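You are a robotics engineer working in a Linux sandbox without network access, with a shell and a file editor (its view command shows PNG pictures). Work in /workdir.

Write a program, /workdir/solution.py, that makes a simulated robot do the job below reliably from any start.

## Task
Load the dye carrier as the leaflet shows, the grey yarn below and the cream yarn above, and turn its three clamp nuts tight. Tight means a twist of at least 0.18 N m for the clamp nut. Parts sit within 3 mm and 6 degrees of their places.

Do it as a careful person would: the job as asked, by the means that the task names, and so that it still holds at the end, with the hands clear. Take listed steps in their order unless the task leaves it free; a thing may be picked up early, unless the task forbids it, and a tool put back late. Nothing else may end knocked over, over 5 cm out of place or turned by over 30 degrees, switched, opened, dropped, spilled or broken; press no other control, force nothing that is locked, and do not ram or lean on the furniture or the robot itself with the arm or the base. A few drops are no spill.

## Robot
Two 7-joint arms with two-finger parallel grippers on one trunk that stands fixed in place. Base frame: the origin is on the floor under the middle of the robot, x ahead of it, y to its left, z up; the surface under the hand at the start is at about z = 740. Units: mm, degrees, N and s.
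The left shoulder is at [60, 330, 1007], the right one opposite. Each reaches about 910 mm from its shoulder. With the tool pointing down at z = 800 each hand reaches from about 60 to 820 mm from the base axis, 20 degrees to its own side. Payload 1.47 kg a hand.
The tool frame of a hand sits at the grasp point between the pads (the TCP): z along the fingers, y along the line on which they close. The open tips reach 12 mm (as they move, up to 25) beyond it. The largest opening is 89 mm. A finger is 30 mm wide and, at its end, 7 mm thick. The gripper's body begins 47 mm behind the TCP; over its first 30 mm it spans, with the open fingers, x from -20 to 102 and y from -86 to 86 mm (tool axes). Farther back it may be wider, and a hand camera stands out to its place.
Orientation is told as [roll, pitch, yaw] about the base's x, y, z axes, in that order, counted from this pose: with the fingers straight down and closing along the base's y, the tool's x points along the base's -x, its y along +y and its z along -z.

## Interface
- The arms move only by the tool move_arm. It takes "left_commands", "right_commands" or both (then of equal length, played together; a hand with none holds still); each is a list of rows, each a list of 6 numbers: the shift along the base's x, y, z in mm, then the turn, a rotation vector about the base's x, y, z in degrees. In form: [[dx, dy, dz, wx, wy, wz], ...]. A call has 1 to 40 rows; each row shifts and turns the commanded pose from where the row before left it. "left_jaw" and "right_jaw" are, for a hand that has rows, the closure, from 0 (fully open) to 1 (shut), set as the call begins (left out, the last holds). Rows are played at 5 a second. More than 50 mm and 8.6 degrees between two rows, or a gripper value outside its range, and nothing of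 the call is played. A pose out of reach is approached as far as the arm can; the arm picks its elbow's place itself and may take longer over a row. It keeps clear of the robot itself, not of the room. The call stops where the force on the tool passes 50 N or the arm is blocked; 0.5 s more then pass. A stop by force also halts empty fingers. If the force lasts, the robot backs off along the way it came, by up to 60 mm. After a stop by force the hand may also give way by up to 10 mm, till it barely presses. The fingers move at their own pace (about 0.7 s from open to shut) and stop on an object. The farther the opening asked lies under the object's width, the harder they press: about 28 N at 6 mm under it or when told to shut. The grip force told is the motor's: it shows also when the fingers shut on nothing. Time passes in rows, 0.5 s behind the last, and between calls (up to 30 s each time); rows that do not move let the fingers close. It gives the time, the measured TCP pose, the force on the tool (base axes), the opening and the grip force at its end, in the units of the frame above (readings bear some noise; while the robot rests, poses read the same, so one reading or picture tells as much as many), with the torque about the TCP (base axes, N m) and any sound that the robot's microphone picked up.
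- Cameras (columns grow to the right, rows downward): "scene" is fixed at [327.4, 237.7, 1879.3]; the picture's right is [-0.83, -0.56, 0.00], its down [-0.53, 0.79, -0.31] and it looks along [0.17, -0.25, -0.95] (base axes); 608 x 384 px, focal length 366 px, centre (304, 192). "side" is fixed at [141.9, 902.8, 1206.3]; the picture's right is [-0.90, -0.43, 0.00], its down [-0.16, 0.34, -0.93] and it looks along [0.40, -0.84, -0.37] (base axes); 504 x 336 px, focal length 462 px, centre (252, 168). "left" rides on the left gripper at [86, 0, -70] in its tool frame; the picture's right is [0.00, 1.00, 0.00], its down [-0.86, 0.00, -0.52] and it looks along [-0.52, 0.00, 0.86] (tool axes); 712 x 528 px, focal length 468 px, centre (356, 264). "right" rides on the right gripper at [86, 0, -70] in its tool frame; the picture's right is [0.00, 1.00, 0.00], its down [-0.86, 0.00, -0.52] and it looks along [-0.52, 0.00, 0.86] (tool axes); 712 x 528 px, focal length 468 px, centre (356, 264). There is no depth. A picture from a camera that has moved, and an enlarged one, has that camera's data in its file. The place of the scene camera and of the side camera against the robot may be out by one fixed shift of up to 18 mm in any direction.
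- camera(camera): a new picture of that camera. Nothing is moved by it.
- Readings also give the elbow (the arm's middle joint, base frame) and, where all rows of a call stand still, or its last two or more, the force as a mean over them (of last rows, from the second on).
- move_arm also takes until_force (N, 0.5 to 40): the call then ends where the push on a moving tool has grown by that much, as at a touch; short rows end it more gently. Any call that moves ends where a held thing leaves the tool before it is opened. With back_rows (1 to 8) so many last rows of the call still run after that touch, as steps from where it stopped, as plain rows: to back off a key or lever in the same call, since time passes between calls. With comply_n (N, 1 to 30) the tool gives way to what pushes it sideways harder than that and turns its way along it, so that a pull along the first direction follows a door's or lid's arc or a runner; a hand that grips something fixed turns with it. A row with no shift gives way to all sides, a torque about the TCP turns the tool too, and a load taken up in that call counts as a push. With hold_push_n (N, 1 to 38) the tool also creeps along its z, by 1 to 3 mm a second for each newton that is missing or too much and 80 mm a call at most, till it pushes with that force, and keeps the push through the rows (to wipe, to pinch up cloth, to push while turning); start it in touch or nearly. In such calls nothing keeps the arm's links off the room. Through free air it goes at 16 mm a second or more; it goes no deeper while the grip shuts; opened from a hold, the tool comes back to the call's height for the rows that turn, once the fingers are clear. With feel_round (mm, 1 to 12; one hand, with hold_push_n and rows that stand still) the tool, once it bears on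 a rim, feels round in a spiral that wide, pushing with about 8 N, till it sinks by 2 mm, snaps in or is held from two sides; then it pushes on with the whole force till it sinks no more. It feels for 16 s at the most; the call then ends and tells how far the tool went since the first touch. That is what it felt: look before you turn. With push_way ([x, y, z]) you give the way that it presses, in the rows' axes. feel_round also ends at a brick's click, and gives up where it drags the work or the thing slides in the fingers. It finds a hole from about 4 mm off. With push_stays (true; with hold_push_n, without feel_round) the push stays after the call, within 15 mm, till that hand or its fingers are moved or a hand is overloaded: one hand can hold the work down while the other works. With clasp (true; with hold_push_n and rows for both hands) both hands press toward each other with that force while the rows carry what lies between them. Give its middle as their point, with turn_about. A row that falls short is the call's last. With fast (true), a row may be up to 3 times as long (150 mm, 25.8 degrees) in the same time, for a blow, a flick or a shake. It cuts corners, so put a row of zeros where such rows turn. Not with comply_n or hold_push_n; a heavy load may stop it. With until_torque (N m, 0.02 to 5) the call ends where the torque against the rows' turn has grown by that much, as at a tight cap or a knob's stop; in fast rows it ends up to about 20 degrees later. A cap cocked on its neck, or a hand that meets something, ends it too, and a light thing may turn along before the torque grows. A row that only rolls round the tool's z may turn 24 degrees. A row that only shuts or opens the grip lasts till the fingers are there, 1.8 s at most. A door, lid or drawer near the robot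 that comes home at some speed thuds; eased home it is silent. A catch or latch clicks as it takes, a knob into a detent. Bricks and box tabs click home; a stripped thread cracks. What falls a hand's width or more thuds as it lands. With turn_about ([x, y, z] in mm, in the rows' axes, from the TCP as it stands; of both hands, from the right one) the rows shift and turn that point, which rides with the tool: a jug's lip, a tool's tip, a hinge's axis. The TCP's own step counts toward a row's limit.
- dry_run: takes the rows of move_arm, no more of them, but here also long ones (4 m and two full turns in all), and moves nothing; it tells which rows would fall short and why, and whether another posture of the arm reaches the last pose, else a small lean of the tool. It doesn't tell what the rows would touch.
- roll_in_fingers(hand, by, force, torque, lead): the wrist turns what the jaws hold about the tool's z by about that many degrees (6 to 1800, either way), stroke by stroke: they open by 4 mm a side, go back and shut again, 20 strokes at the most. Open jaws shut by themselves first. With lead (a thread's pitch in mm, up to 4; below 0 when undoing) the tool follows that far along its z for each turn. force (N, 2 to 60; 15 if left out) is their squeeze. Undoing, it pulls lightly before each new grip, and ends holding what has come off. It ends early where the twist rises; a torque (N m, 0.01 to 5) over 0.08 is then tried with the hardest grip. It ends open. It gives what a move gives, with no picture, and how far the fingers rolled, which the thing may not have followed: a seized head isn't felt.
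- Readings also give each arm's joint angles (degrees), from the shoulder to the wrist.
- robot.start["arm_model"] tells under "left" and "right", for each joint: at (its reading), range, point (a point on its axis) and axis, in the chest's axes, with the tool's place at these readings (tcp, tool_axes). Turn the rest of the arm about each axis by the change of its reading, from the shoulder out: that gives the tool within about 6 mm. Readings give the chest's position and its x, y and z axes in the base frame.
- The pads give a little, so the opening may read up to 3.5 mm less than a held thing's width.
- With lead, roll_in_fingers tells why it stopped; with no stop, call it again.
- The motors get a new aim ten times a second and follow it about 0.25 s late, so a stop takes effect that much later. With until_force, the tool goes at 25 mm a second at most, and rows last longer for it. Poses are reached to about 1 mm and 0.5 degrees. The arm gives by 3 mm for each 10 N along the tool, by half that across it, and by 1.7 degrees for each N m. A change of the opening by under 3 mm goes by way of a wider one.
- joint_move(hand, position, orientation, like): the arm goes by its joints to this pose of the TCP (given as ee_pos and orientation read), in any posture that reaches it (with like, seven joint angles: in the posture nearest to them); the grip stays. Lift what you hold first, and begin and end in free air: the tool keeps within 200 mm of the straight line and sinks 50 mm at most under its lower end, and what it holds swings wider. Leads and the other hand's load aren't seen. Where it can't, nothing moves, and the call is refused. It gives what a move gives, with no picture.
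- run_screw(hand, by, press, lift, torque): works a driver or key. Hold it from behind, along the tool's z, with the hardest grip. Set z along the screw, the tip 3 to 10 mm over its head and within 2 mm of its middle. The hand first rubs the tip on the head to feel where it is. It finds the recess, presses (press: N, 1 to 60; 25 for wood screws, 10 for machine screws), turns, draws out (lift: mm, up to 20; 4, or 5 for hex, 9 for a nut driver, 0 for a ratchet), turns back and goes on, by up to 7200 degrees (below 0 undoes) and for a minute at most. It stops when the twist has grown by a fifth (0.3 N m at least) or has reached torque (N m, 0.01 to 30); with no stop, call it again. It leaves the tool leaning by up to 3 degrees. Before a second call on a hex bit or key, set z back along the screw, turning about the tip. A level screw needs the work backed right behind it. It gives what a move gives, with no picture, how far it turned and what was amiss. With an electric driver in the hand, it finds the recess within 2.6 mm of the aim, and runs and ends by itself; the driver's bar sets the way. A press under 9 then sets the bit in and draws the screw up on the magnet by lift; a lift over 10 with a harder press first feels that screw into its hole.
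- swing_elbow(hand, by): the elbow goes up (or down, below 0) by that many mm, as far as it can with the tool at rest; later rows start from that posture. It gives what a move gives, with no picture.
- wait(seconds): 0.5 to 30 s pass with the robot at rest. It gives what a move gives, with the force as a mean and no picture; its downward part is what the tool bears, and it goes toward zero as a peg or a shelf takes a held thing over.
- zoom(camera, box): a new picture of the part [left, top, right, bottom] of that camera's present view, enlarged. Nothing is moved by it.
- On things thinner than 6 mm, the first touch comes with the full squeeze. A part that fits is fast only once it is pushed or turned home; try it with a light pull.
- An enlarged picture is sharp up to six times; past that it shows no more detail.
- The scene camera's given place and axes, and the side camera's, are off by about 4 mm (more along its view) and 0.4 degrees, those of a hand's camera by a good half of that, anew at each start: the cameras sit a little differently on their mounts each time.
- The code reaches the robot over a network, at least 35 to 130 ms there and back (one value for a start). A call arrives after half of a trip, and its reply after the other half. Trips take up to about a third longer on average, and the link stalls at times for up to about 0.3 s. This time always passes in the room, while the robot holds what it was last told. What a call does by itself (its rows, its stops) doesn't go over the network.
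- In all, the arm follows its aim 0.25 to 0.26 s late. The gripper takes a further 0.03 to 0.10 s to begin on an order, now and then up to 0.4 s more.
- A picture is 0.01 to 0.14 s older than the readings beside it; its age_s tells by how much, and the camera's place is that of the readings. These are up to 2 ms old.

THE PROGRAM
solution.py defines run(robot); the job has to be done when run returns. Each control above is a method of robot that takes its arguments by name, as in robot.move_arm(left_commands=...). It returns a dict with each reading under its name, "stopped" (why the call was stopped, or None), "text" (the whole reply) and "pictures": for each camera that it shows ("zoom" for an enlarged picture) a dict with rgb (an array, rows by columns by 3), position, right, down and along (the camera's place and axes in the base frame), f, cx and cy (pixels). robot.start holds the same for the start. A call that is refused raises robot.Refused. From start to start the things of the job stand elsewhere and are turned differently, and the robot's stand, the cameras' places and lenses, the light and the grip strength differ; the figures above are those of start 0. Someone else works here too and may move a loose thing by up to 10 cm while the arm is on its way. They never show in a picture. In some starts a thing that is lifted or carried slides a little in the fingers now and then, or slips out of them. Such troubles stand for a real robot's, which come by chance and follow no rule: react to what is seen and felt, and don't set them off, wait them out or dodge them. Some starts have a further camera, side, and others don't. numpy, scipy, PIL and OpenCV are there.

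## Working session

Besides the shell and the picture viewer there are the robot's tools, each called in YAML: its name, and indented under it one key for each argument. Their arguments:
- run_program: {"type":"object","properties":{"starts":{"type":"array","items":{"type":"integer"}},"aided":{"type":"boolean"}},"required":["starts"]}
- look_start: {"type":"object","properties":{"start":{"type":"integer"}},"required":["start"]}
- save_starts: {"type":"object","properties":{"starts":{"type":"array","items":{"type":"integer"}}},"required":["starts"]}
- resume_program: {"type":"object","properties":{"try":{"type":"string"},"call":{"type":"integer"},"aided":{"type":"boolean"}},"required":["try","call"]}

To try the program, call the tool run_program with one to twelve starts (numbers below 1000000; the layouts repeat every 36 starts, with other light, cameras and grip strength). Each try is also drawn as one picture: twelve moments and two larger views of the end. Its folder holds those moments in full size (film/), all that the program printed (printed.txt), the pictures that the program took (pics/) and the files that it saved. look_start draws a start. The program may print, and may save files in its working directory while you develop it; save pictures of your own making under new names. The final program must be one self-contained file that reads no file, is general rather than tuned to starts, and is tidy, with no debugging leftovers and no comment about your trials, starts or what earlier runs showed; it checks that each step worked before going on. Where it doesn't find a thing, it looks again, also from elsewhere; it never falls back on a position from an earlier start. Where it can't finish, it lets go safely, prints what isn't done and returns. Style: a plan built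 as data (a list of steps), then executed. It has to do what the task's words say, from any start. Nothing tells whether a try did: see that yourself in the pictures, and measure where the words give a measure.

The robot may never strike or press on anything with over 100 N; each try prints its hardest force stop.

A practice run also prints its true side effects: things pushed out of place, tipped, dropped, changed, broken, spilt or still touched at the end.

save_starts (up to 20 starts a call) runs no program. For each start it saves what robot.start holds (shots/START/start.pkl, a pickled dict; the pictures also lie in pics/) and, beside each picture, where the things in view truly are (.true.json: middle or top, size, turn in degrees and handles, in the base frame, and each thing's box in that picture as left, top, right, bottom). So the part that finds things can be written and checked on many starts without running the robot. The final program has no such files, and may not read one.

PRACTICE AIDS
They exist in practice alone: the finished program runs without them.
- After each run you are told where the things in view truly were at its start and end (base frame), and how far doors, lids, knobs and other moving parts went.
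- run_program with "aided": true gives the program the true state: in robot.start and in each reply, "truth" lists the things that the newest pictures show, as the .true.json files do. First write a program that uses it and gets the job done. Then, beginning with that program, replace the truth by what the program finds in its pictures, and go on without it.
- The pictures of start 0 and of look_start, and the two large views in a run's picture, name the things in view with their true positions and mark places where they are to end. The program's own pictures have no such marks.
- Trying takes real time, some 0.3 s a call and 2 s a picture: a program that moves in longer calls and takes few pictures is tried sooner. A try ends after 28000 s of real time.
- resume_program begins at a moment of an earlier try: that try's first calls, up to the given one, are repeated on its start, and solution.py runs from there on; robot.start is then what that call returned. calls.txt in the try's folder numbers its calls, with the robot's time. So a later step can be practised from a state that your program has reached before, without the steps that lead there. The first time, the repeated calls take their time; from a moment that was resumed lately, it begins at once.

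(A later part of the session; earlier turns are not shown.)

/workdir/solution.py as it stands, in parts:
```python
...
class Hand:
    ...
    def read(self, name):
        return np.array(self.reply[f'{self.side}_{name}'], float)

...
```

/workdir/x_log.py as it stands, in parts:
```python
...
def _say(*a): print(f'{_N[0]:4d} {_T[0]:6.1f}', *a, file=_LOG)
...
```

```bash
cd /workdir && cat src/g_job.py
```

```text
# ---------------------------------------------------------------- the skills

PITCH = 1.5             # of the thread
UNSCREWED = (0, 4, 8)   # heights over its place at which a nut on its thread is looked for
SNUG = 0.14             # twist that ends the quick strokes on a nut
ENOUGH = 0.22           # least twist that is taken for tight, with a margin over the 0.18 asked for
TIGHT = 0.29            # twist at which a nut is left, unless the fingers slip first
SURVEY = (              # where the left camera looks, its facing, lean and distance; the right one mirrors it
    ((470, 420), 0, 15, 420), ((760, 420), 0, 25, 400), ((760, 100), -30, 25, 400), ((450, 70), -100, 15, 400),
    ((480, 520), -90, 0, 420), ((680, 480), -125, 0, 420), ((600, 230), 95, 0, 400))


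class Job:
    """The two hands, what they know of the table, and the steps that they can do."""

    def __init__(self, robot):
        self.bench = Bench()
        self.hands = [Hand(robot, side, self.bench) for side in ('left', 'right')]
        self.active = None
        self.lost_at = None         # where a part was last missed
        self.offered = False        # whether the present step has brought a part over its spindle
        self.screwing = False       # whether what the hand holds is a nut on its thread
        self.carrier_moved = False
        self.troubles = 0           # since a step last got done

    def use(self, hand):
        """Park the other hand before this one works."""
        if self.active not in (None, hand):
            self.active.travel(self.active.rest)
        self.active = hand
        return hand

    # looking

    def survey_views(self, hand, shift=0):
        views = []
        for (x, y), facing, lean, distance in SURVEY:
            target = np.array([x + shift, hand.sign * y + 40, TABLE])
            self.use(hand).travel(hand.drawn_in(looking(target, hand.sign * facing, lean, distance)), OPENING)
            views.append(hand.look())
        return views

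    def survey(self):
        """Find the carrier and all parts, calibrating the hand cameras on them."""
        self.use(self.hands[1]).travel(self.hands[1].rest)
        views = []
        for hand in self.hands:
            views += self.survey_views(hand)
            hand.tint[:] = np.median([view.table_tint() for view in views[-len(SURVEY):]], axis=0)
        self.bench.calibrate(views, [hand.mount for hand in self.hands])
        if np.median(support(self.bench.carrier, views) or 0) < 0.5:
            raise Trouble('the carrier was not found')

    def views_round(self, hand, point):
        """Pictures of a place on the table from several sides."""
        views = []
        for twist, lean in ((0, 20), (-70, 5), (70, 5)):
            pose = looking(np.r_[point[:2], TABLE], hand.azimuth(point) + twist, lean, 390)
            pose = hand.aloft(pose)
            if hand.reaches(pose) and hand.clearance([pose], OPENING)[0] > 15:
                self.use(hand).travel(pose, None if hand.held else OPENING)
                views.append(hand.look())
        return views

    def nearer_hand(self, point):
        return min(self.hands, key=lambda hand: apart(hand.shoulder, point))

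    def search(self, kind):
        """Look again, near where a part was missed and then everywhere, till all of a kind are known."""
        bench = self.bench
        looks = [partial(self.survey_views, hand, shift + 9 * (self.troubles % 4))
                 for shift in (-55, 35) for hand in sorted(self.hands, key=lambda hand: hand is not self.active)]
        if self.lost_at is not None:
            looks.insert(0, partial(self.views_round, self.nearer_hand(self.lost_at), self.lost_at))
        for look in looks:
            if bench.lacks(kind) and (views := look()):
                bench.update(views)
                if bench.lacks(kind):
                    bench.discover(kind, views)

    def review(self, part):
        """Look afresh at a part and at what stands round it."""
        bench = self.bench
        if views := self.views_round(self.nearer_hand(part.top), part.top):
            for other in [other for other in bench.parts if apart(other.top, part.top) < 90]:
                bench.confirm(other, views)
            bench.update(views)

    def find_carrier(self):
        bench = self.bench
        hand = self.active if self.active.held else self.nearer_hand(bench.carrier.pivot)
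        views = self.views_round(hand, bench.carrier.pivot)
        if not views:
            raise Trouble('the carrier cannot be looked at')
        bench.carrier = find_plate(views, bench.carrier)
        self.check_carrier(views)
        bench.update(views)
        self.carrier_moved = False

    def check_carrier(self, views, hiding=()):
        trust, carrier = fitted(self.bench.carrier, views, STANDING, (5, 2.5, 1.5), [*self.bench.parts, *hiding])
        if trust < 0.5:
            self.carrier_moved = True
            raise Trouble('the carrier is not where it was')
        self.bench.carrier = carrier

    def check_load(self, hand):
        """Look whether the part still sits in the fingers as it did. Returns the picture."""
        hand.check_grip()
        view, held = hand.look(), hand.held
        close = [view.from_tool()]
        same = fitted(held, close, GRIPPED, (1.5, 1))
        slid = same
        if same.trust < 0.78:
            starts = product((-6, 0, 6), (0, 7), (0, -14, 14, -30, 30))
            fits = [fitted(held.moved(np.array([x, 0, z]), (0, pitch, 0)), close, SLIDING, (4, 2, 1))
                    for x, z, pitch in starts]
            slid = max(fits, key=lambda found: found.trust - angle_between(found.body.axis, held.axis) / 400)
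        trust, hand.held = slid if slid.trust > max(same.trust + 0.1, 0.6) else same
        if trust < 0.5:
            raise Trouble(f'the {held.kind.name} is not seen in the fingers')
        if angle_between(hand.held.axis, held.axis) > 4 or np.linalg.norm(hand.held.top - held.top) > 4:
            raise Trouble(f'the {held.kind.name} has slid in the fingers')
        view.held = hand.load
        return view

    def on_spindle(self, views, kind, spindle, rises=(0,)):
        """The part of a kind that the pictures show on a spindle, about so far over its place; or None."""
        carrier = self.bench.carrier
        seated = carrier.seated(spindle, LAYERS.index(kind))
        trust, part = likeliest(fitted(seated.moved(rise * UP), views, THREADED, (3, 1.5), [carrier]) for rise in rises)
        return part if trust > 0.5 and looks_right(part, views, loose=False) else None

    def is_seated(self, views, kind, spindle):
        part = self.on_spindle(views, kind, spindle)
        return part is not None and abs(part.top[2] - self.bench.carrier.seated(spindle, LAYERS.index(kind)).top[2]) < 4

    def spindle_views(self, spindle):
        """Pictures of a spindle from two sides, in which the carrier has been found again."""
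        tip = self.bench.carrier.tip(spindle)
        hand, views = self.use(self.nearer_hand(tip)), []
        for twist in (-50, 50):
            pose = posed(tip + 70 * UP, hand.azimuth(tip) + twist)
            hand.travel(hand.drawn_in(pose), OPENING)
            views.append(hand.look())
        self.check_carrier(views)
        return views

    # handling

    def pick(self, grasp, treat_as=None):
        """Look at a part from close by, take it and lift it a little."""
        hand, part, bench = self.use(grasp.hand), grasp.part, self.bench
        width = 2 * grasp.held.kind.radius
        bench.tried.append((part.top, grasp.facing))
        hand.travel(hand.aloft(hover(holding(grasp.held, part, grasp.facing))), OPENING)
        views = [hand.look()]
        bench.update(views)
        for closer in (True, False):
            self.lost_at = part.top
            if not (part := bench.confirm(part, views)):
                raise Trouble(f'a {grasp.part.kind.name} is not where it was')
            pose = holding(grasp.held, part, grasp.facing)
            lift = hand.floor_lift([pose], width)[0]
            if grasp_room(hand, part, [pose], width)[0] < 0.5 or lift > max(3, 0.45 * part.kind.bite) and not closer:
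                raise Trouble(f'there is no room for the fingers beside a {part.kind.name}')
            if closer:
                if hand.feel_to(hover(pose), 8):
                    raise Trouble('the hand met something on its way down')
                views.append(hand.look())
        pose = pose.raised(lift)
        above = pose.raised(part.kind.bite + 5)
        hand.grip(width + SLACK)
        if hand.feel_to(above, 8):
            raise Trouble('the hand met something on its way down')
        hand.settle(above, 0.8)
        if not hand.feel_to(hand.aim.shifted(pose.tcp - above.tcp), 5):
            hand.settle(pose, 0.8)
        elif np.linalg.norm(hand.pose.tcp - pose.tcp) > 3:
            raise Trouble(f'the fingers met something beside a {part.kind.name}')
        held = hand.pose.inside(part)
        hand.take(treat_as or held.moved(np.array([0, -held.middle[1], 0])))
        del bench.trust[part]
        hand.move(hand.line(hand.aim, hover(pose), 12))

    def put_down(self, hand, spot):
        """Set the load on a free, level place."""
        if not (down := best_grasp(hand, spot, hand.held)):
            raise Trouble('the place for putting down cannot be reached')
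        pose = holding(hand.held, spot, down.facing)
        hand.travel(hand.aloft(pose))
        if not hand.feel_to(pose.shifted(-25 * UP), 4) or hand.pose.tcp[2] > pose.tcp[2] + 25:
            raise Trouble('the part did not come down on the table')
        if spot.kind in LAYERS:
            self.bench.trust[spot] = 0.8
        self.lost_at = spot.top
        hand.let_go()

    def put_aside(self, hand):
        """Set the load on a handy place near by; one too askew in the fingers is set on its edge to tip flat."""
        spots = free_spots(self.bench, hand.held.kind)
        for held in (hand.held, in_fingers(hand.held.kind, 0)):
            if downs := [down for spot in spots if (down := best_grasp(hand, spot, held))]:
                hand.held = held
                return self.put_down(hand, min(downs, key=lambda d: d.cost + apart(d.part.top, hand.aim.tcp) / 40).part)
        raise Trouble('there is no free place on the table')

    def stand_up(self, part):
        """Swing a fallen part most of a right angle toward the upright and let it tip the rest of the way."""
        grasp, lean = righting_grasp(self.hands, part)
        self.pick(grasp, treat_as=in_fingers(grasp.held.kind, lean))
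        self.put_aside(grasp.hand)

    def fetch(self, kind, spindle):
        """Get a part into a hand that can take it to the spindle."""
        spindles = [s for s, load in enumerate(self.bench.carrier.loads) if load <= LAYERS.index(kind) and s >= spindle]
        self.search(kind)
        if not self.bench.loose(kind):
            raise Trouble(f'no {kind.name} is seen')
        if not (parts := [part for part in self.bench.loose(kind) if not part.fallen]):
            self.stand_up(self.bench.loose(kind)[0])
            raise Trouble(f'a {kind.name} had fallen over')
        if not (grasp := direct_grasp(self.hands, parts, spindles)):
            if not (way := relay(self.hands, parts, spindle)):
                self.review(parts[self.troubles % len(parts)])
                raise Trouble(f'no {kind.name} can be reached')
            first, spot = way
            self.pick(first)
            first.hand.rise()
            self.check_load(first.hand)
            self.put_down(first.hand, spot)
            if not (grasp := direct_grasp(self.hands, [spot], [spindle])):
                raise Trouble(f'the {kind.name} is still out of reach')
        self.pick(grasp)
        return grasp.hand

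    def bring_over(self, hand, spindle):
        """Bring the load just over a spindle's tip. Returns how far the hand can follow it down."""
        bench = self.bench
        if not (placing := best_placing(hand, hand.held, spindle)):
            self.put_aside(hand)
            raise Trouble('the spindle cannot be reached with this grip')
        _, facing, depth = placing
        hand.travel(hand.drawn_in(peek_pose(hand.held, bench.carrier, spindle, facing)))
        views = [self.check_load(hand)]
        self.check_carrier(views)
        self.offered = True
        pose = over_tip(hand.held, bench.carrier, spindle, facing, 15)
        hand.move(hand.line(hand.aim, pose, 12) + [pose])
        views.append(self.check_load(hand))
        self.check_carrier(views)
        pose = over_tip(hand.held, bench.carrier, spindle, facing, 6)
        hand.move(hand.line(hand.aim, pose, 5) + [pose])
        hand.settle(pose, 0.35)
        return depth

    def slide_down(self, hand, spindle, depth):
        """Lower the load along a spindle, feeling for the way where it catches on the tip."""
        def sunk():
            return self.bench.carrier.tip(spindle)[2] - hand.load.foot[2]

        for _ in range(3):
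            met = sunk() < depth - 5 and hand.feel_to(hand.aim.shifted((sunk() - depth) * UP), 9, comply_n=2)
            if met and sunk() < 20:
                hand.feel_round(5)
        if sunk() < 20:
            raise Trouble(f'the {hand.held.kind.name} does not go on the spindle')

    def stroke(self, hand, spindle):
        """Turn the held nut clockwise as far as the hand can. Returns how far it went, and if the twist rose."""
        start, sweep = turning_arc(hand, hand.held, spindle)
        nut, facing = hand.aim.carry(hand.held), hand.aim.facing
        left = sweep - ((start - facing + 30) % 360 - 30)
        angles = np.linspace(0, left, int(abs(left) / 8) + 2)[1:]
        stopped = hand.play([holding(hand.held, nut.moved(-PITCH * a / 360 * UP), facing - a) for a in angles],
                            until_torque=SNUG)
        hand.check_grip()
        return (facing - hand.aim.facing + 10) % 360 - 10, bool(stopped)

    def regrip(self, hand, spindle, top):
        """Open the fingers round a nut whose top is at a height, go back to where a stroke begins and close them."""
        held, hand.held = hand.held, None
        hand.grip(2 * NUT.radius + SLACK)
        start, _ = turning_arc(hand, held, spindle)
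        nut = Part(NUT, np.r_[self.bench.carrier.tip(spindle)[:2], top])
        back = (start - hand.aim.facing + 30) % 360 - 30
        poses = [holding(held, nut, start - a) for a in np.linspace(back, 0, int(abs(back) / 8) + 2)[1:]]
        hand.move(poses + poses[-1:])
        hand.settle(poses[-1], 0.6)
        hand.take(held)

    def pull_tight(self, hand):
        """Turn the nut on in small steps, never back, till it is tight. Returns the twist that it bore."""
        nut, facing, twists = hand.aim.carry(hand.held), hand.aim.facing, []
        for angle in range(3, 58, 3):
            hand.move([holding(hand.held, nut, facing - angle)])
            twists.append(hand.twist_on(nut.top))
            if len(twists) > 2 and np.mean(twists[-3:]) > TIGHT:
                return np.mean(twists[-3:])
        return np.mean(twists[-5:])

    def recover(self):
        """After trouble: see whether the hand still has its load, take it up out of the way and look."""
        hand = self.active
        if hand.held:
            hand.grip(0)
            if not hand.has_load():
                hand.held, self.lost_at = None, hand.pose.tcp
        if not hand.held or self.screwing:
            hand.held, self.screwing = None, False
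            hand.grip(min(max(hand.gap + 10, 45), OPENING))
        hand.rise(10)
        if self.carrier_moved:
            self.find_carrier()
        elif hand.held and (self.troubles % 3 == 0 or hand.held.kind not in LAYERS):
            self.put_aside(hand)
        elif self.bench.carrier and not hand.held:
            hand.grip(OPENING)
            self.bench.update([hand.look()])

    # the steps

    def load(self, kind, spindle):
        """Put a seat, a package or a spacer on a spindle."""
        may_be_on = self.offered and not self.active.held
        if not (may_be_on and self.is_seated(self.spindle_views(spindle), kind, spindle)):
            hand = self.active if self.active.held else self.fetch(kind, spindle)
            self.slide_down(hand, spindle, self.bring_over(hand, spindle))
            hand.let_go()
            if not self.is_seated([hand.look()], kind, spindle):
                raise Trouble(f'the {kind.name} is not seen on its spindle')
        self.bench.carrier.loads[spindle] += 1
        self.offered = False

    def start_nut(self, spindle):
        """Put a nut on a spindle and turn it till its thread holds."""
        may_be_on = self.offered and not self.active.held
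        if not (may_be_on and self.on_spindle(self.spindle_views(spindle), NUT, spindle, UNSCREWED)):
            hand = self.active if self.active.held else self.fetch(NUT, spindle)
            self.bring_over(hand, spindle)
            hand.feel_to(hand.aim.shifted(-12 * UP), 4)
            hand.feel_round(4)
            top, turned = hand.load.top[2], 0
            self.screwing = True
            while (turned := turned + self.stroke(hand, spindle)[0] + 5) < 400:
                self.regrip(hand, spindle, top - PITCH * turned / 360)
            hand.let_go()
            self.screwing = False
            if not self.on_spindle([hand.look()], NUT, spindle, UNSCREWED):
                raise Trouble('the clamp nut is not seen on its spindle')
        self.offered = False

    def tighten(self, spindle):
        """Run a nut down and turn it tight."""
        bench = self.bench
        hand, held = nut_grip(self.hands, spindle)
        start, _ = turning_arc(hand, held, spindle)
        seated = bench.carrier.seated(spindle, LAYERS.index(NUT))
        self.use(hand).travel(hand.aloft(holding(held, seated.moved(30 * UP), start)), 2 * NUT.radius + SLACK)
        views = [hand.look()]
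        self.check_carrier(views, [seated.moved(4 * UP)])
        if not (nut := self.on_spindle(views, NUT, spindle, UNSCREWED)):
            self.offered = True
            self.start_nut(spindle)
            raise Trouble('the clamp nut was not seen on its spindle')
        top = max(nut.top[2], seated.top[2])
        pose = holding(held, Part(NUT, np.r_[bench.carrier.tip(spindle)[:2], top]), start)
        if hand.feel_to(pose, 6):
            raise Trouble('the fingers met something beside a clamp nut')
        hand.settle(pose, 0.6)
        hand.take(held)
        self.screwing, total = True, 0
        while total < 2600:
            turned, snug = self.stroke(hand, spindle)
            top, total = max(top - PITCH * turned / 360, seated.top[2]), total + max(turned, 100)
            self.regrip(hand, spindle, top)
            if snug and (twist := self.pull_tight(hand)) > ENOUGH:
                break
        else:
            raise Trouble('the clamp nut does not get tight')
        hand.let_go()
        self.screwing = False
        if not self.is_seated([hand.look()], NUT, spindle):
            raise Trouble('the clamp nut has not come down on the yarn')
        bench.carrier.loads[spindle] = len(LAYERS)
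        print(f'Nut {spindle + 1} is tight at {twist:.2f} N m.')

    def withdraw(self):
        """Put down what is still held and take the hands away."""
        if self.active.held:
            self.put_aside(self.active)
        self.active.travel(self.active.rest, OPENING)


# ---------------------------------------------------------------- the plan

class Step(NamedTuple):
    what: str
    skill: object
    arguments: tuple = ()


PLAN = [Step('find the carrier and the parts', Job.survey),
        *(Step(f'put a {kind.name} on spindle {spindle + 1}', Job.load, (kind, spindle))
          for kind in (SEAT, GREY, SPACER, CREAM) for spindle in range(len(SPINDLES))),
        *(step for spindle in range(len(SPINDLES)) for step in (
            Step(f'put a clamp nut on spindle {spindle + 1}', Job.start_nut, (spindle,)),
            Step(f'turn the nut on spindle {spindle + 1} tight', Job.tighten, (spindle,))))]
LEAVE = Step('take the hands away', Job.withdraw)
TRIES = 12


def attempt(job, step, refused):
    """Do a step, recovering from trouble and trying again. True if it got done."""
    for _ in range(TRIES):
        try:
            if job.troubles:
                job.recover()
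            step.skill(job, *step.arguments)
            job.troubles = 0
            return True
        except (Trouble, refused) as trouble:
            job.troubles += 1
            print(f'Trouble with "{step.what}": {str(trouble)[:90]}')
    return False


def run(robot):
    job, to_do = Job(robot), list(PLAN)
    while to_do and attempt(job, to_do[0], robot.Refused):
        to_do.pop(0)
    if not attempt(job, LEAVE, robot.Refused):
        to_do.append(LEAVE)
    print('Not done: ' + '; '.join(step.what for step in to_do) if to_do else 'Done.')
```

```bash
cd /workdir && awk '$2>500 && $2<720' runs/032_start162/calls.txt | tr '\n' ';' | cut -c1-4000; ls runs/032_start162/pics | wc -l; ls runs/032_start162/pics | sed -n 1,10p
```

```text
285 501.7 s move_arm;286 501.8 s camera;287 503.5 s move_arm;288 503.6 s camera;289 504.9 s move_arm;290 505.9 s move_arm;291 506.9 s move_arm;292 507.9 s move_arm;293 508.8 s move_arm;294 512.0 s move_arm;295 513.0 s move_arm;296 514.6 s move_arm;297 514.7 s camera;298 522.3 s move_arm;299 522.4 s camera;300 527.6 s move_arm;301 527.7 s camera;302 529.0 s move_arm;303 532.2 s move_arm;304 533.4 s move_arm;305 535.0 s move_arm;306 535.8 s move_arm;307 537.8 s move_arm;308 542.2 s move_arm;309 542.3 s camera;310 544.2 s move_arm;311 544.3 s camera;312 545.6 s move_arm;313 546.6 s move_arm;314 547.5 s move_arm;315 548.5 s move_arm;316 549.5 s move_arm;317 552.7 s move_arm;318 553.7 s move_arm;319 555.3 s move_arm;320 555.3 s camera;321 560.4 s move_arm;322 562.2 s move_arm;323 563.5 s move_arm;324 564.4 s joint_move;325 565.8 s move_arm;326 565.9 s camera;327 571.0 s move_arm;328 571.1 s camera;329 572.4 s move_arm;330 575.4 s move_arm;331 576.3 s move_arm;332 577.3 s move_arm;333 578.5 s move_arm;334 579.5 s move_arm;335 580.9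 s move_arm;336 581.7 s move_arm;337 583.9 s move_arm;338 585.3 s move_arm;339 586.7 s move_arm;340 588.8 s move_arm;341 592.5 s move_arm;342 592.6 s camera;343 594.5 s move_arm;344 594.5 s camera;345 595.9 s move_arm;346 596.9 s move_arm;347 597.9 s move_arm;348 598.9 s move_arm;349 599.8 s move_arm;350 603.1 s move_arm;351 604.1 s move_arm;352 607.1 s move_arm;353 607.2 s camera;354 614.9 s move_arm;355 615.9 s move_arm;356 616.7 s move_arm;357 617.6 s move_arm;358 617.7 s camera;359 625.0 s joint_move;360 626.4 s move_arm;361 627.8 s move_arm;362 629.2 s move_arm;363 630.2 s move_arm;364 634.7 s move_arm;365 634.8 s camera;366 640.2 s move_arm;367 640.3 s camera;368 641.9 s move_arm;369 643.5 s move_arm;370 644.5 s move_arm;371 645.5 s move_arm;372 647.1 s move_arm;373 648.7 s move_arm;374 649.5 s move_arm;375 650.9 s move_arm;376 656.3 s move_arm;377 656.4 s camera;378 659.3 s move_arm;379 659.4 s camera;380 661.3 s move_arm;381 662.2 s move_arm;382 663.2 s move_arm;383 664.2 s move_arm;384 665.2 s move_arm;385 668.0 s move_arm;386 669.0 s move_arm;387 670.4 s move_arm;388 670.4 s camera;389 676.7 s move_arm;390 676.7 s camera;391 681.9 s move_arm;392 681.9 s camera;393 683.0 s move_arm;394 684.8 s move_arm;395 685.8 s move_arm;396 686.7 s move_arm;397 687.7 s move_arm;398 688.7 s move_arm;399 690.5 s move_arm;400 691.5 s move_arm;401 692.9 s move_arm;402 693.7 s move_arm;403 695.5 s move_arm;404 699.5 s move_arm;405 699.6 s camera;406 701.4 s move_arm;407 701.5 s camera;408 702.8 s move_arm;409 703.8 s move_arm;410 704.8 s move_arm;411 705.8 s move_arm;412 706.8 s move_arm;413 709.7 s move_arm;414 710.7 s move_arm;415 712.1 s move_arm;416 712.2 s camera;417 717.5 s move_arm;418 717.6 s camera;
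246
000_left.json
000_left.png
000_right.json
000_right.png
000_scene.json
000_scene.png
000_side.json
000_side.png
015_left.json
015_left.png
```

```bash
cd /workdir && cat build.sh; ls *.py | head -80; cat x_log.py; ls runs/032_start162/pics | awk -F_ '$1>340 && $1<370'
```

```text
#!/bin/sh
# build.sh [extra.py]: solution.py from the sources, optionally with a trial's own run()
cd /workdir; cat src/*.py $1 > solution.py; python3 -m py_compile solution.py
base0.py
dev.py
ed.py
mont.py
sol_014.py
solution.py
solution_032.py
t_35.py
t_42.py
t_43.py
t_45.py
t_bench.py
t_benches.py
t_c.py
t_conf.py
t_det.py
t_dims.py
t_disc.py
t_disc2.py
t_fall.py
t_fit.py
t_fuse.py
t_grip.py
t_held.py
t_ik.py
t_ik2.py
t_ik3.py
t_leaf.py
t_look.py
t_mat.py
t_mat2.py
t_mc.py
t_mc2.py
t_mc3.py
t_miss.py
t_neg.py
t_ortho.py
t_pa.py
t_plan.py
t_plan2.py
t_rel.py
t_seat.py
t_shape.py
t_shape2.py
t_tint.py
truth.py
undef.py
x_drop.py
x_fake.py
x_fall.py
x_grip.py
x_lay.py
x_lay2.py
x_log.py
x_seat.py
x_survey.py


# ---- development log
import pickle as _pk, functools as _ft, time as _tm
np.set_printoptions(precision=2, suppress=True, linewidth=200)
_LOG = open('log.txt', 'w', buffering=1); _N = [0]; _T = [0]; _LOOKS = []; _JOB = []
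def _say(*a): print(f'{_N[0]:4d} {_T[0]:6.1f}', *a, file=_LOG)
def _fmt(x):
    if isinstance(x, Part): return f'{x.kind.name[:5]}{x.top}{x.axis if x.tilt else ""}'
    if isinstance(x, Carrier): return f'car{x.pivot}{x.yaw:.2f}'
    if isinstance(x, Grasp): return f'G({x.cost:.1f} {x.hand.side} {_fmt(x.part)} lean {angle_between(x.held.axis, -UP):.0f} f{x.facing})'
    if isinstance(x, Hand): return x.side
    if isinstance(x, Kind): return x.name
    if isinstance(x, Pose): return f'P{x.tcp}f{x.facing:.0f}'
    if isinstance(x, (View, Job, Bench)): return ''
    if isinstance(x, (list, tuple)): return '(' + ' '.join(map(_fmt, x)) + ')'
    if isinstance(x, (float, np.floating)): return f'{x:.2f}'
    return str(x)
class _Robot:
    def __init__(s, r): s.r = r; s.start = r.start; s.Refused = r.Refused
    def __getattr__(s, name):
        def call(**k):
            _N[0] += 1
            try: o = getattr(s.r, name)(**k)
            except s.r.Refused as e: _say('REFUSED', name, e); raise
            _T[0] = o.get('time_s', _T[0])
            h = 'left' if 'left_commands' in k else 'right'
            if name == 'move_arm' and (o['stopped'] or 'until_force' in k or 'until_torque' in k or 'hold_push_n' in k or len(k[h + '_commands']) == 1):
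                _say('   mv', h[0], len(k[h + '_commands']), [x for x in k if 'comm' not in x], np.array(o[h + '_ee_pos']), 'F', np.array(o[h + '_ft_force']), 'T', np.array(o[h + '_torque']), 'yaw', o[h + '_orientation'][2], 'gap', o[h + '_finger_gap'], o[h + '_gripper_force'], (o['stopped'] or '').split('): ')[-1][:60], *[l.split('tool ')[-1] for l in o['text'].split('\n') if 'first touch' in l])
            if o.get('right_elbow') is not None and name != 'camera' and o['right_elbow'][1] < -375: _say('   ELBOW', np.array(o['right_elbow']), np.array(o['right_ee_pos']), np.array(o['right_joint angles']))
            for l in o['text'].split('\n'):
                if 'sound' in l or 'heard' in l or 'microph' in l: _say('   SOUND', l[:150])
            if name not in ('move_arm', 'camera'): _say('   ', name, o.get('stopped'))
            return o
        return call
def _wrap(owner, name, before=True, after=None):
    f = getattr(owner, name) if owner else globals()[name]
    @_ft.wraps(f)
    def g(*a, **k):
        if before: _say(name, *map(_fmt, a))
        try: o = f(*a, **k)
        except Trouble as e:
            if not hasattr(e, 'said'): e.said = 1; _say('TROUBLE', name, e)
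            raise
        if after: after(o, *a)
        return o
    if owner: setattr(owner, name, g)
    else: globals()[name] = g
_S = [None]; _support = support
def support(*a, **k):
    _S[0] = _support(*a, **k); return _S[0]
def _look(v, h):
    _LOOKS.append((_N[0], h.side, h.mount.copy(), h.gap, (h.held.kind.name, h.held.top, h.held.axis) if h.held else None, (h.bench.carrier.pivot, h.bench.carrier.yaw, list(h.bench.carrier.loads)) if h.bench.carrier else None))
    _pk.dump(_LOOKS, open('looks.pkl', 'wb'))
_wrap(Hand, 'look', False, _look)
_wrap(Hand, 'settle', False, lambda o, h, p, *a: _say('   settled', h.pose.tcp - p.tcp, turn_between(p.axes, h.pose.axes)))
_wrap(Bench, 'confirm', False, lambda o, b, p, v: _say('   confirm', _fmt(o), b.trust.get(o, 0) and round(b.trust[o], 2), np.array(_S[0])))
_wrap(Bench, 'calibrate', False, lambda o, b, v, m: _say('   calibrated', m, _fmt(b.carrier), len(b.parts), len(b.mats), len(b.leaflet), b.wall, np.array(list(b.trust.values()))))
_wrap(Job, 'check_load', False, lambda o, j, h: _say('   held', _fmt(h.held), np.array(_support(h.held, [o.from_tool()]))))
_wrap(Job, 'check_carrier', False, lambda o, j, *v: _say('   ', _fmt(j.bench.carrier), np.array(_S[0])))
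_wrap(Job, 'is_seated', False, lambda o, *a: _say('   seated', o, np.array(_S[0])))
_wrap(Job, 'on_spindle', False, lambda o, *a: _say('   on_spindle', _fmt(o)))
_wrap(Job, 'pull_tight', True, lambda o, *a: _say('   tight', o))
_wrap(Job, 'stroke', False, lambda o, j, h, s: _say('   stroke', _fmt(o), h.aim.tcp))
for _n in ('pick', 'put_down', 'bring_over', 'slide_down', 'start_nut', 'put_aside', 'spindle_views', 'withdraw', 'load', 'tighten', 'search', 'recover', 'find_carrier', 'survey', 'fetch'):
    if hasattr(Job, _n): _wrap(Job, _n, _n != 'fetch')
PLAN = [s._replace(skill=getattr(Job, s.skill.__name__)) for s in PLAN]; LEAVE = LEAVE._replace(skill=Job.withdraw)
_run = run
def run(robot):
    _run(_Robot(robot))
    _say('END', round(_tm.process_time()))
341_left.json
341_left.png
350_left.json
350_left.png
352_left.json
352_left.png
361_left.json
361_left.png
368_right.json
368_right.png
```

```bash
cd /workdir && cat src/b_view.py src/c_fit.py src/d_find.py
```

```text
# ---------------------------------------------------------------- pictures

LENS = np.array([85.6, 0.0, -70.0])     # a hand camera's nominal place and axes in the tool frame
LENS_AXES = np.array([[0, 1, 0], [-0.8565, 0, -0.5162], [-0.5162, 0, 0.8565]])


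class View:
    """A hand camera's picture. `mount` is the camera's true shift and turn, in its own axes, `tint` its colour cast."""

    def __init__(self, picture, mount, tint, gap, held=None):
        self.light = np.log(picture['rgb'].astype(np.float32) + 12)
        self.size = np.array(self.light.shape[1::-1])
        self.f, self.centre = picture['f'], np.array([picture['cx'], picture['cy']]) - 0.5
        self.given_lens = np.array(picture['position'], float)
        self.given_axes = np.array([picture['right'], picture['down'], picture['along']], float)
        self.mount, self.tint, self.gap, self.held = mount, tint, gap, held
        self.refresh()

    def table_tint(self):
        """Red over green and red over blue of the grey that fills most of a picture from high up."""
        tints = self.light[:330:4, ::4, :1] - self.light[:330:4, ::4, 1:]
        return np.median(np.vstack([tints[abs(tints[..., 1] - 0.15) < 0.25], [[0.03, 0.15]]]), axis=0)

    def refresh(self):
        """Work out the camera's place, and what the fingers cover, from the mount."""
        self.lens = self.given_lens + self.mount[:3] @ self.given_axes
        self.axes = turn(self.mount[3:]).T @ self.given_axes
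        matrix = np.vstack([self.f * self.axes[:2] + self.centre[:, None] * self.axes[2], self.axes[2]])
        self.matrix = np.column_stack([matrix, -matrix @ self.lens])
        self.tool_axes = self.given_axes.T @ LENS_AXES
        self.tcp = self.given_lens - self.tool_axes @ LENS
        self.free = np.zeros(self.light.shape[:2], np.uint8)
        self.free[4:-4, 4:-4] = 2
        for side, (thick, end) in product((-1, 1), ((10, 1.5), (18, -12), (34, -30))):
            corners = np.array(list(product((-17, 17), side * (self.gap / 2 + np.array([-0.7, thick])),
                                            (-55, tip_reach(self.gap) + end))))
            hull = cv2.convexHull(np.int32(self.project(self.tcp + corners @ self.tool_axes.T)))
            self.free -= cv2.fillConvexPoly(np.zeros_like(self.free), hull, 1) * (self.free == 2)

    def from_tool(self):
        """The same picture, with places told in the tool frame."""
        view = copy(self)
        view.given_lens, view.given_axes, view.held = LENS, LENS_AXES, None
        view.refresh()
        return view

    def project(self, points):
        return cv2.perspectiveTransform(points.reshape(-1, 1, 3), self.matrix).reshape(*points.shape[:-1], 2)

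    def at_height(self, pixels, z):
        """Where the lines of sight through pixels meet a height."""
        way = (pixels - self.centre) / self.f @ self.axes[:2] + self.axes[2]
        return self.lens + way * ((z - self.lens[2]) / np.minimum(way[..., 2:], -0.5))

    def ground(self, z, step):
        """A level grid over the part of the table that is in view and not too aslant."""
        corners = self.at_height(np.array(list(product((0, 1), (0, 1)))) * self.size, z)[:, :2]
        reach = 1.1 * (self.lens[2] - z)
        low = np.max([corners.min(0), self.lens[:2] - reach, REGION[::2]], axis=0)
        high = np.maximum(np.min([corners.max(0), self.lens[:2] + reach, REGION[1::2]], axis=0), low + 70)
        return grid((low[0], high[0], low[1], high[1]), step, z)

    def shows(self, points):
        """Which points are in the picture, and not behind the fingers or what they hold."""
        pixel = np.clip(self.project(points), 0, self.size - 1).astype(int)
        between = abs((points - self.tcp) @ self.tool_axes[:, 1]) < self.gap / 2 - 1.5
        seen = (self.free[pixel[..., 1], pixel[..., 0]] + between > 1) & ((points - self.lens) @ self.axes[2] > 20)
        for drum in self.held.drums() if self.held else ():
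            seen &= ~drum._replace(radius=drum.radius + 3).hides(points, self.lens)
        return seen

    def sample(self, points):
        """Log colours at a two-dimensional array of points."""
        return cv2.remap(self.light, np.float32(self.project(points)), None, cv2.INTER_LINEAR,
                         borderMode=cv2.BORDER_REPLICATE)


# ---------------------------------------------------------------- fitting outlines to pictures

LYING = (6, 6, 4, 12, 12, 12)           # how far a fit may shift (mm) and turn (degrees) a thing
TUMBLED = (9, 9, 9, 12, 12, 12)
LEVEL = (6, 6, 4, 1e-3, 1e-3, 1e-3)
TILTED = (6, 6, 0.3, 4, 4, 4)
STANDING = (8, 8, 1e-3, 1e-3, 1e-3, 4)
STILL = (1.5, 1.5, 0.1, 1, 1, 1)
THREADED = (0.7, 0.7, 4, 0.5, 0.5, 0.5)
GRIPPED = (0.7, 0.4, 0.7, 0.4, 1, 0.4)  # these two in the tool frame
SLIDING = (4, 0.7, 3, 0.7, 6, 1)
MOUNT = (2.5, 2.5, 2.5, 0.25, 0.25, 0.25)


class Edges:
    """The edges that one picture shows across the visible outline of a body, within `span` of it."""

    def __init__(self, view, body, others, span):
        lens = view.lens
        points, tangents = body.outline(lens)
        seen = view.shows(points) & ~body.hides(points, lens)
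        for other in others:
            if seen.any() and (isinstance(other, Carrier) or apart(other.pivot, body.pivot) < 220):
                seen &= ~other.hides(points, lens)
        self.view, self.points, tangents = view, points[seen], tangents[seen]
        self.count = len(self.points)
        if self.count < 12:
            return
        self.normals = unit(np.cross(tangents, self.points - lens))
        self.pixel = np.median((self.points - lens) @ view.axes[2]) / view.f
        self.tolerance = max(0.5, body.grain) + 0.6 * self.pixel
        blur = max(body.grain, 0.8 * self.pixel)
        step = min(0.4 * self.pixel, 0.25)
        self.offsets = np.arange(-round((span + blur) / step), round((span + blur) / step) + 1) * step
        across = self.points[:, None] + self.offsets[:, None] * self.normals[:, None]
        profile = sum(view.sample(across + t * tangents[:, None]) for t in (-0.7, 0, 0.7)) / 3
        contrast = np.linalg.norm(gaussian_filter1d(profile, blur / step, axis=1, order=1), axis=-1) * 2 * blur / step
        peak = (contrast > np.roll(contrast, 1, 1)) & (contrast >= np.roll(contrast, -1, 1))
        peak[:, [0, -1]] = False
        self.strength = peak * contrast ** 2 / (contrast ** 2 + 0.09 ** 2)

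    def pull(self, expected, spread):
        """For each point, the offset of the edge near an expected one, and how sure that is."""
        weight = self.strength * np.exp(-0.5 * ((self.offsets - expected[:, None]) / spread) ** 2)
        total = weight.sum(1) + 1e-9
        return weight @ self.offsets / total, total / (total + 0.25)

    def lever(self, pivot):
        """How a shift and a turn about a pivot move the outline across itself."""
        return np.hstack([self.normals, np.radians(np.cross(self.points - pivot, self.normals))])

    @property
    def support(self):
        """For each point, how plainly an edge lies on it."""
        return self.strength[:, abs(self.offsets) < self.tolerance].max(1)


def fit(bodies, views, slacks, spans=(5, 2.5, 1.5), others=(), mounts=()):
    """Move bodies till their outlines lie on the edges in the pictures; `mounts` are corrected in place with them."""
    stiffness = 1 / np.concatenate(list(slacks) + [MOUNT] * len(mounts)) ** 2
    state = np.concatenate([np.zeros(6 * len(bodies))] + list(mounts))
    placed = list(bodies)
    for span in spans:
        terms = []
        for (i, body), view in product(enumerate(placed), views):
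            edges = Edges(view, body, [b for b in [*placed, *others] if b is not body], span)
            if edges.count >= 12:
                lever = np.zeros((edges.count, len(state)))
                lever[:, 6 * i:6 * i + 6] = edges.lever(body.pivot)
                for j, mount in enumerate(mounts, len(bodies)):
                    if mount is view.mount:
                        lever[:, 6 * j:6 * j + 6] = -edges.lever(view.lens) @ np.kron(np.eye(2), view.given_axes.T)
                terms.append((edges, lever))
        change = np.zeros(len(state))
        for spread in np.geomspace(0.55 * span, 0.25 * span, 6):
            normal, push = np.diag(stiffness), -stiffness * state
            for edges, lever in terms:
                offset, sure = edges.pull(lever @ change, max(spread, 0.6 * edges.pixel))
                weighted = lever.T * sure / (0.3 + edges.pixel + 0.5 * spread) ** 2
                normal, push = normal + weighted @ lever, push + weighted @ offset
            change = np.linalg.solve(normal, push)
        state += change
        placed = [body.moved(*state[6 * i:6 * i + 6].reshape(2, 3)) for i, body in enumerate(bodies)]
        for j, mount in enumerate(mounts, len(bodies)):
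            mount[:] = state[6 * j:6 * j + 6]
        for view in views if mounts else ():
            view.refresh()
    return placed


def support(body, views, others=()):
    """The share of a body's visible outline that lies on edges, in each picture that shows enough of it."""
    found = (Edges(view, body, others, 1.5) for view in views)
    return [edges.support.mean() for edges in found if edges.count >= 40]


class Fitted(NamedTuple):
    trust: float
    body: Body


def fitted(body, views, slack, spans, others=()):
    """One body fitted to pictures, and how well they bear it out."""
    body, = fit([body], views, [slack], spans, others)
    return Fitted(np.mean(support(body, views, others) or 0), body)


def likeliest(fits):
    return max(fits, key=lambda found: found.trust)


# ---------------------------------------------------------------- finding things

def edge_field(view, points):
    """Edges of the picture laid on a grid: doubled gradient directions, of length near 1 where an edge is plain."""
    light = cv2.GaussianBlur(view.sample(points), (0, 0), 0.7)
    x, y = cv2.Sobel(light, -1, 0, 1, scale=1 / 8), cv2.Sobel(light, -1, 1, 0, scale=1 / 8)
    xx, yy, xy = (cv2.transform(a * b, np.ones((1, 3))) for a, b in ((x, x), (y, y), (x, y)))
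    seen = cv2.resize(np.uint8(view.shows(points[::3, ::3])), points.shape[1::-1], interpolation=cv2.INTER_NEAREST)
    return cv2.erode(seen, np.ones((5, 5))) / (xx + yy + 0.027 ** 2) * (xx - yy + 2j * xy)


def match(edges, pattern):
    """Correlation of an edge field with a pattern of doubled normals."""
    pattern = pattern / abs(pattern).sum()
    return sum(cv2.filter2D(np.float32(take(edges)), -1, np.float32(take(pattern)), borderType=cv2.BORDER_CONSTANT)
               for take in (np.real, np.imag))


def pattern_grid(reach, step):
    n = np.arange(-int(reach / step) - 3, int(reach / step) + 4) * step
    return n[:, None] + 1j * n[None, :]


def ring_pattern(radius, width, step):
    z = pattern_grid(radius + width, step)
    return np.exp(-0.5 * ((abs(z) - radius) / width) ** 2 + 2j * np.angle(z))


def face_look(view, part):
    """Redness, yellowness, brightness and roughness of a part's top face, and the darkness of its bore."""
    k = part.kind
    circle = RING @ upright_to(part.axis).T
    face, bore, around = (view.sample(part.top + np.linspace(*radii, 12)[:, None, None] * circle)
                          for radii in ((k.eye + 2, k.radius - 2), (0, 5), (k.radius + 14, k.radius + 24)))
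    colour = np.median(face, (0, 1))
    rough = np.median(abs(np.diff(face.mean(-1), axis=0)).mean(0))
    return (*(colour[0] - colour[1:] - view.tint), colour.mean() - np.median(around.mean(-1)), rough,
            colour.mean() - np.percentile(bore.mean(-1), 25))


def looks_right(part, views, loose=True):
    """Whether a part's face has the colour and grain of its kind; a loose one also its brightness and a dark bore.

    Of a fallen part only the colour counts, and not even that of a fallen nut, which mirrors what is round it."""
    if part.fallen and part.kind.flange:
        return True
    face = Part(part.kind, part.middle) if part.fallen else part
    looks = [face_look(view, face) for view in views if view.shows(face.top)]
    if not looks:
        return False
    *look, bore = np.median(looks, axis=0)
    red, yellow, bright, rough = (low <= value <= high for value, (low, high) in zip(look, part.kind.look))
    return red and yellow and (part.fallen or rough and (not loose or bright and bore > 0.15))


def sightings(view, step=1.5):
    """Parts that one picture suggests: two concentric circles of a kind's size on a face of its look."""
    found = []
    for kinds in ((SPACER, SEAT, NUT), (GREY, CREAM)):
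        points = view.ground(TABLE + MAT / 2 + np.mean([kind.height for kind in kinds]), step)
        edges = edge_field(view, points)
        rings = {radius: match(edges, ring_pattern(radius, 1.05, step))
                 for radius in {r for kind in kinds for r in (kind.eye, kind.radius)}}
        for kind in kinds:
            score = rings[kind.eye] + rings[kind.radius]
            peaks = (score == cv2.dilate(score, np.ones((17, 17)))) & (rings[kind.eye] > 0.45) & (score > 0.85)
            for point, value in zip(points[peaks], score[peaks]):
                part = Part(kind, view.at_height(view.project(point), TABLE + MAT / 2 + kind.height))
                if looks_right(part, [view]):
                    found.append((value, part))
    return found


def find_plate(views, last=None, step=2.5):
    """The carrier, from the rectangle of its base; it keeps the loads and the way round that it last had."""
    points = grid((300, 850, -350, 450), step, TABLE + PLATE[2] - 1)
    fields = [edge_field(view, points) for view in views]
    edges = sum(fields) / (sum(view.shows(points) for view in views) + 0.5)
    z, guesses = pattern_grid(np.hypot(*PLATE[:2]), step), []
    for yaw in range(0, 180, 3):
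        local = z * np.exp(-1j * np.radians(yaw))
        x, y = abs(local.real) - PLATE[0], abs(local.imag) - PLATE[1]
        pattern = np.exp(-x ** 2 / 12) * (y < -3) * 2 - np.exp(-y ** 2 / 12) * (x < -3)
        score = match(edges, pattern * np.exp(2j * np.radians(yaw)))
        at = np.unravel_index(score.argmax(), score.shape)
        guess = Carrier(points[at] - (PLATE[2] - 1) * UP, yaw)
        if last:
            guess = Carrier(guess.pivot, last.yaw + (yaw - last.yaw + 90) % 180 - 90, last.loads)
        guesses.append((score[at], guess))
    fits = [fit([guess], views, [STANDING], (8, 4, 2))[0] for _, guess in sorted(guesses, key=lambda g: -g[0])[:6]]
    return max(fits, key=lambda carrier: sum(support(carrier, views)))


def table_picture(views, points):
    """The colours that most pictures show at the points of a grid, without the cameras' tints."""
    seen = np.array([view.shows(points) for view in views])
    layers = np.array([view.sample(points) + np.float32([0, *view.tint]) for view in views])
    layers = np.sort(np.where(seen[..., None], layers, np.inf), axis=0)
    picture = np.take_along_axis(layers, (seen.sum(0) // 2)[None, ..., None], 0)[0]
    return np.where(np.isinf(picture), np.median(picture[seen.any(0)]), picture)


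def find_mats(views, step=2.5):
    """The blue mats, as boxes."""
    points = grid(REGION, step, TABLE + MAT)
    picture = table_picture(views, points)
    blue = cv2.morphologyEx(np.uint8(picture[..., 2] - picture[..., 0] > 0.12), cv2.MORPH_OPEN, np.ones((7, 7)))
    count, labels = cv2.connectedComponents(blue)
    mats = []
    for cells in (points[labels == label] for label in range(1, count)):
        if len(cells) * step ** 2 > 150 ** 2:
            middle, size, yaw = cv2.minAreaRect(np.float32(cells[:, :2]))
            mats.append(Box(np.r_[middle, TABLE], turn([0, 0, yaw]), np.r_[np.add(size, step) / 2, MAT]))
    return mats


def find_leaflet(views, step=2.5):
    """The leaflet as a box that leans back, from the bright lower edge of its face."""
    points = grid((600, *REGION[1:]), step, TABLE)
    light = table_picture(views, points).mean(-1)
    rise = np.clip(np.roll(light, -2, 0) - np.roll(light, 2, 0), -0.2, 0.6)
    rise[[0, 1, -2, -1]] = 0
    z, guesses = pattern_grid(LEAFLET[0], step), []
    for yaw in range(-30, 31):
        local = z * np.exp(-1j * np.radians(yaw))
        score = match(rise, np.exp(-local.real ** 2 / 8) * (abs(local.imag) < LEAFLET[0]))
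        guesses.append((score.max(), yaw, points[np.unravel_index(score.argmax(), score.shape)]))
    score, yaw, edge = max(guesses, key=lambda guess: guess[0])
    axes = turn([0, 0, yaw]) @ turn([0, LEAFLET[2], 0])
    half = np.array([100, LEAFLET[0] + 10, LEAFLET[1] / 2])
    return [Box(edge + axes @ (half * [1, 0, 1]), axes, half)] if score > 0.2 else []


def gathered(views, carrier):
    """The sightings of several pictures put together; where kinds compete for a place, the two likeliest."""
    groups = []
    for score, part in sorted(((score, part) for view in views for score, part in sightings(view)
                               if not carrier.hides(part.top, view.lens)), key=lambda found: -found[0]):
        group = next((g for g in groups if g[0][1].kind is part.kind and apart(g[0][1].top, part.top) < 24), None)
        if group is None:
            groups.append(group := [])
        group.append(((score - 0.8) ** 2, part))
    guesses = []
    for group in sorted(groups, key=lambda g: -sum(weight for weight, _ in g)):
        weights, parts = zip(*group)
        part = Part(parts[0].kind, np.average([p.top for p in parts], axis=0, weights=weights))
        rivals = [weight for weight, other in guesses if apart(other.top, part.top) < 38]
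        if len(rivals) < 2 and sum(weights) > 0.25 * max(rivals, default=0):
            guesses.append((sum(weights), part))
    return guesses


def showing(part, views, others):
    """The pictures that have the middle of a part's top in plain sight."""
    return [view for view in views if view.shows(part.top + 9 * RING[::9]).all()
            and not any(other.hides(part.top, view.lens) for other in others)]


def is_plain(part, views, others):
    """Whether every picture bears a fitted part out."""
    return min(support(part, views, others), default=0) > 0.45 and looks_right(part, views, loose=False)


def lowered(part, lens, floor):
    """A part slid along the line of sight till its lowest point is at a height."""
    sight = part.top - lens
    return part.moved(sight * (floor - part.lowest[2]) / sight[2])


class Bench:
    """What is known to be on the table."""

    def __init__(self):
        self.carrier, self.mats, self.leaflet = None, [], []
        self.wall = -530.0  # the arms stay on this side of it; only things seen beyond it move it out
        self.trust = {}     # for each loose part, how well the last pictures of it bore it out
        self.tried = []     # place and facing of each grasp so far

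    @property
    def parts(self):
        return list(self.trust)

    def loose(self, kind, least=0.5):
        return [part for part, trust in self.trust.items() if part.kind is kind and trust >= least]

    @property
    def fixtures(self):
        """The leaflet, and the wall that may run along the table's right end."""
        return self.leaflet + [Box(np.array([0, self.wall - 500, 0]), np.eye(3), np.array([3000, 500, 3000]))]

    def solids(self, without=None):
        """All that the arms must keep clear of."""
        things, solids = [part for part in self.trust if part is not without], self.fixtures
        if self.carrier:
            things.append(self.carrier)
            solids.append(self.carrier.plate._replace(half=PLATE - FILLET * UP))
        return solids + [drum for thing in things for drum in thing.drums()]

    def floor(self, points, radius=0.0):
        """Height of the table top, a mat or the carrier's base under points or within a radius of them."""
        level, boxes = points * [1, 1, 0] + TABLE * UP, [self.carrier.plate, *self.mats]
        return TABLE + np.max([box.half[2] * (box.distance(level) < radius) for box in boxes], axis=0)

    def missing(self, kind):
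        """How many parts of a kind are not on the carrier yet."""
        return sum(load <= LAYERS.index(kind) for load in self.carrier.loads)

    def lacks(self, kind):
        return len(self.loose(kind)) < self.missing(kind)

    def others(self, part):
        return [self.carrier] + [other for other in self.trust if apart(other.top, part.top) > 32]

    def resting(self, part, lens):
        """A part lowered to the likeliest floor."""
        lowest = part.lowest
        floors = (TABLE, TABLE + MAT, self.floor(lowest, 10))
        return lowered(part, lens, min(floors, key=lambda z: abs(z - lowest[2]) + 5 * (z != self.floor(lowest))))

    def examine(self, guess, views):
        """The part that best fits the pictures near a guess: flat, or as it lay, unless they tell otherwise."""
        others, lens = self.others(guess), np.mean([view.lens for view in views], axis=0)
        level = fitted(Part(guess.kind, guess.top), views, LEVEL, (4, 2), others).body
        best = fitted(self.resting(level, lens), views, STANDING, (2, 1.5), others)
        if guess.tilt:
            best = likeliest([best, fitted(guess, views, TILTED, (3, 1.5), others)])
        off_mat = unit((TABLE - self.floor(level.top + (guess.kind.radius + 9) * RING)) @ RING)
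        if best.trust > (0.84 if np.linalg.norm(off_mat) > 0.5 else 0.73):
            return best
        axes = [guess.axis] + [turn(18 * heading(a)) @ UP for a in range(0, 360, 60)]
        free = likeliest(fitted(replace(guess, axis=axis), views, LYING, (4, 2), others) for axis in axes).body
        free = fitted(free, views, LYING, (2,), others).body
        free = fitted(self.resting(free, lens), views, TILTED, (2, 1.5), others)
        margin = 0.04 if off_mat @ unit(free.body.axis * [1, 1, 0]) > 0.7 else 0.15
        return free if free.body.tilt > 7 and free.trust > best.trust + margin else best

    def confirm(self, part, views):
        """A known part as close pictures show it, or None if it is not there."""
        trust, found = self.examine(part, views)
        self.trust.pop(part, None)
        if not is_plain(found, views, self.others(found)):
            return None
        self.put(found, max(trust, 0.6))
        return found

    def put(self, part, trust):
        others = self.others(part)
        self.trust = {other: t for other, t in self.trust.items() if other in others} | {part: trust}

    def calibrate(self, views, mounts):
        """Find the carrier and the fixtures, and correct the cameras' mounts so that all pictures agree."""
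        self.carrier, self.trust = find_plate(views), {}
        guesses, plain = gathered(views, self.carrier), []
        for weight, part in guesses:
            if weight > 0.6 and all(apart(part.top, other.top) > 38 for other in plain):
                plain.append(part)
        slacks = [STANDING] + [LYING] * len(plain)
        self.carrier, *_ = fit([self.carrier] + plain, views, slacks, (9, 7, 5, 3), (), mounts)
        self.mats = find_mats(views)
        self.update(views, guesses)
        slacks = [STANDING] + [TILTED if part.tilt else STANDING for part in self.parts]
        self.carrier, *parts = fit([self.carrier] + self.parts, views, slacks, (2.5, 1.5, 1.5), (), mounts)
        self.trust = dict(zip(parts, self.trust.values()))
        self.leaflet = find_leaflet(views)

    def update(self, views, guesses=None):
        """Check the known parts against new pictures and add those that have turned up."""
        for part in self.parts:
            if shown := showing(part, views, self.others(part)):
                self.trust[part] = fitted(part, shown, STILL, (2.5,), self.others(part)).trust or self.trust[part]
        for _, guess in guesses or gathered(views, self.carrier):
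            rival = max([self.trust[part] for part in self.trust if part not in self.others(guess)], default=0)
            if rival < 0.7 and (shown := showing(guess, views, self.others(guess))):
                trust, part = self.examine(guess, shown)
                if trust > max(0.58, rival) and looks_right(part, shown):
                    self.put(part, trust)
        for kind in LAYERS:
            for part in sorted(self.loose(kind, 0), key=lambda p: -self.trust[p])[self.missing(kind):]:
                del self.trust[part]
        self.wall = min([self.wall] + [part.top[1] - 95 for part in self.parts if self.trust[part] > 0.65])

    def strays(self, views, step=2.5):
        """Places where the pictures show an unknown outline of about a part's size, the plainest first."""
        points, total, count = grid(REGION, step, TABLE + 22), 0, 0
        known = [drum._replace(radius=drum.radius + 4) for body in [self.carrier, *self.parts] for drum in body.drums()]
        for view in views:
            seen = view.shows(points)
            unknown, behind = seen.copy(), view.at_height(view.project(points[seen]), TABLE)
            unknown[seen] = ~np.any([drum.hides(behind, view.lens) for drum in known], axis=0)
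            edges = edge_field(view, points) * unknown
            rings = np.max([match(edges, ring_pattern(radius, 3, step)) for radius in (17, 22, 27)], axis=0)
            total, count = total + cv2.GaussianBlur(np.maximum(rings, 0) ** 2, (0, 0), 2), count + seen
        score = total / (count + 1) * (count > 1)
        peaks = (score == cv2.dilate(score, np.ones((21, 21)))) & (score > 0)
        points = points[peaks][np.argsort(-score[peaks])]
        low = points * [1, 1, 0] + (TABLE + MAT) * UP
        return points[np.min([solid.distance(low) for solid in known + self.fixtures], axis=0) > 6]

    def discover(self, kind, views):
        """Add the part of a kind that best explains an unknown outline, however it may lie."""
        fallen = [-UP, *(turn(105 * way) @ UP for way in RING[::3])] if kind.flange else RING[:18:3]
        axes, found = [UP, *(turn(25 * way) @ UP for way in RING[::6]), *fallen], []
        for point in self.strays(views)[:5]:
            others = self.others(Part(kind, point))
            shown = showing(Part(kind, point), views, others)
            shown = sorted(shown, key=lambda view: np.linalg.norm(view.lens - point))[:4]
            if len(shown) < 2 or any(trust > 0.75 for trust, _ in found):
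                continue
            lens, floor = np.mean([view.lens for view in shown], axis=0), self.floor(point, 8)
            guesses = [lowered(Part(kind, middle + kind.height / 2 * axis, axis), lens, floor)
                       for middle, axis in product([point, *(point + 13 * RING[::6])], axes)]
            part = likeliest(fitted(guess, shown[:3], TUMBLED, (8, 4, 2), others) for guess in guesses).body
            guesses = [part] + [lowered(part.moved(4 * way), lens, floor) for way in RING[::6]]
            trust, part = likeliest(fitted(guess, shown, LYING, (4, 2.5, 1.5), others) for guess in guesses)
            if trust > 0.6 and TABLE - 6 < part.lowest[2] < floor + 6 and is_plain(part, shown, others):
                found.append(Fitted(trust, part))
        if found:
            trust, part = likeliest(found)
            self.put(part, trust)
```

```bash
cd /workdir && sed -i "s/\.split('): ')\[-1\]\[:60\]/.split('): ')[-1][:160]/" x_log.py && python3 - <<'E'
s=open('/workdir/x_log.py').read()
if 'JOINTS' not in s:
    s=s.replace("            for l in o['text'].split('\\n'):","            if name == 'move_arm' and 'blocked' in (o['stopped'] or ''): _say('   JOINTS', o[h + '_joint angles'], o[h + '_elbow'], o[h + '_orientation'], k)\n            for l in o['text'].split('\\n'):",1)
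    open('/workdir/x_log.py','w').write(s)
E
./build.sh x_log.py && grep -c JOINTS solution.py
```

```text
1
```

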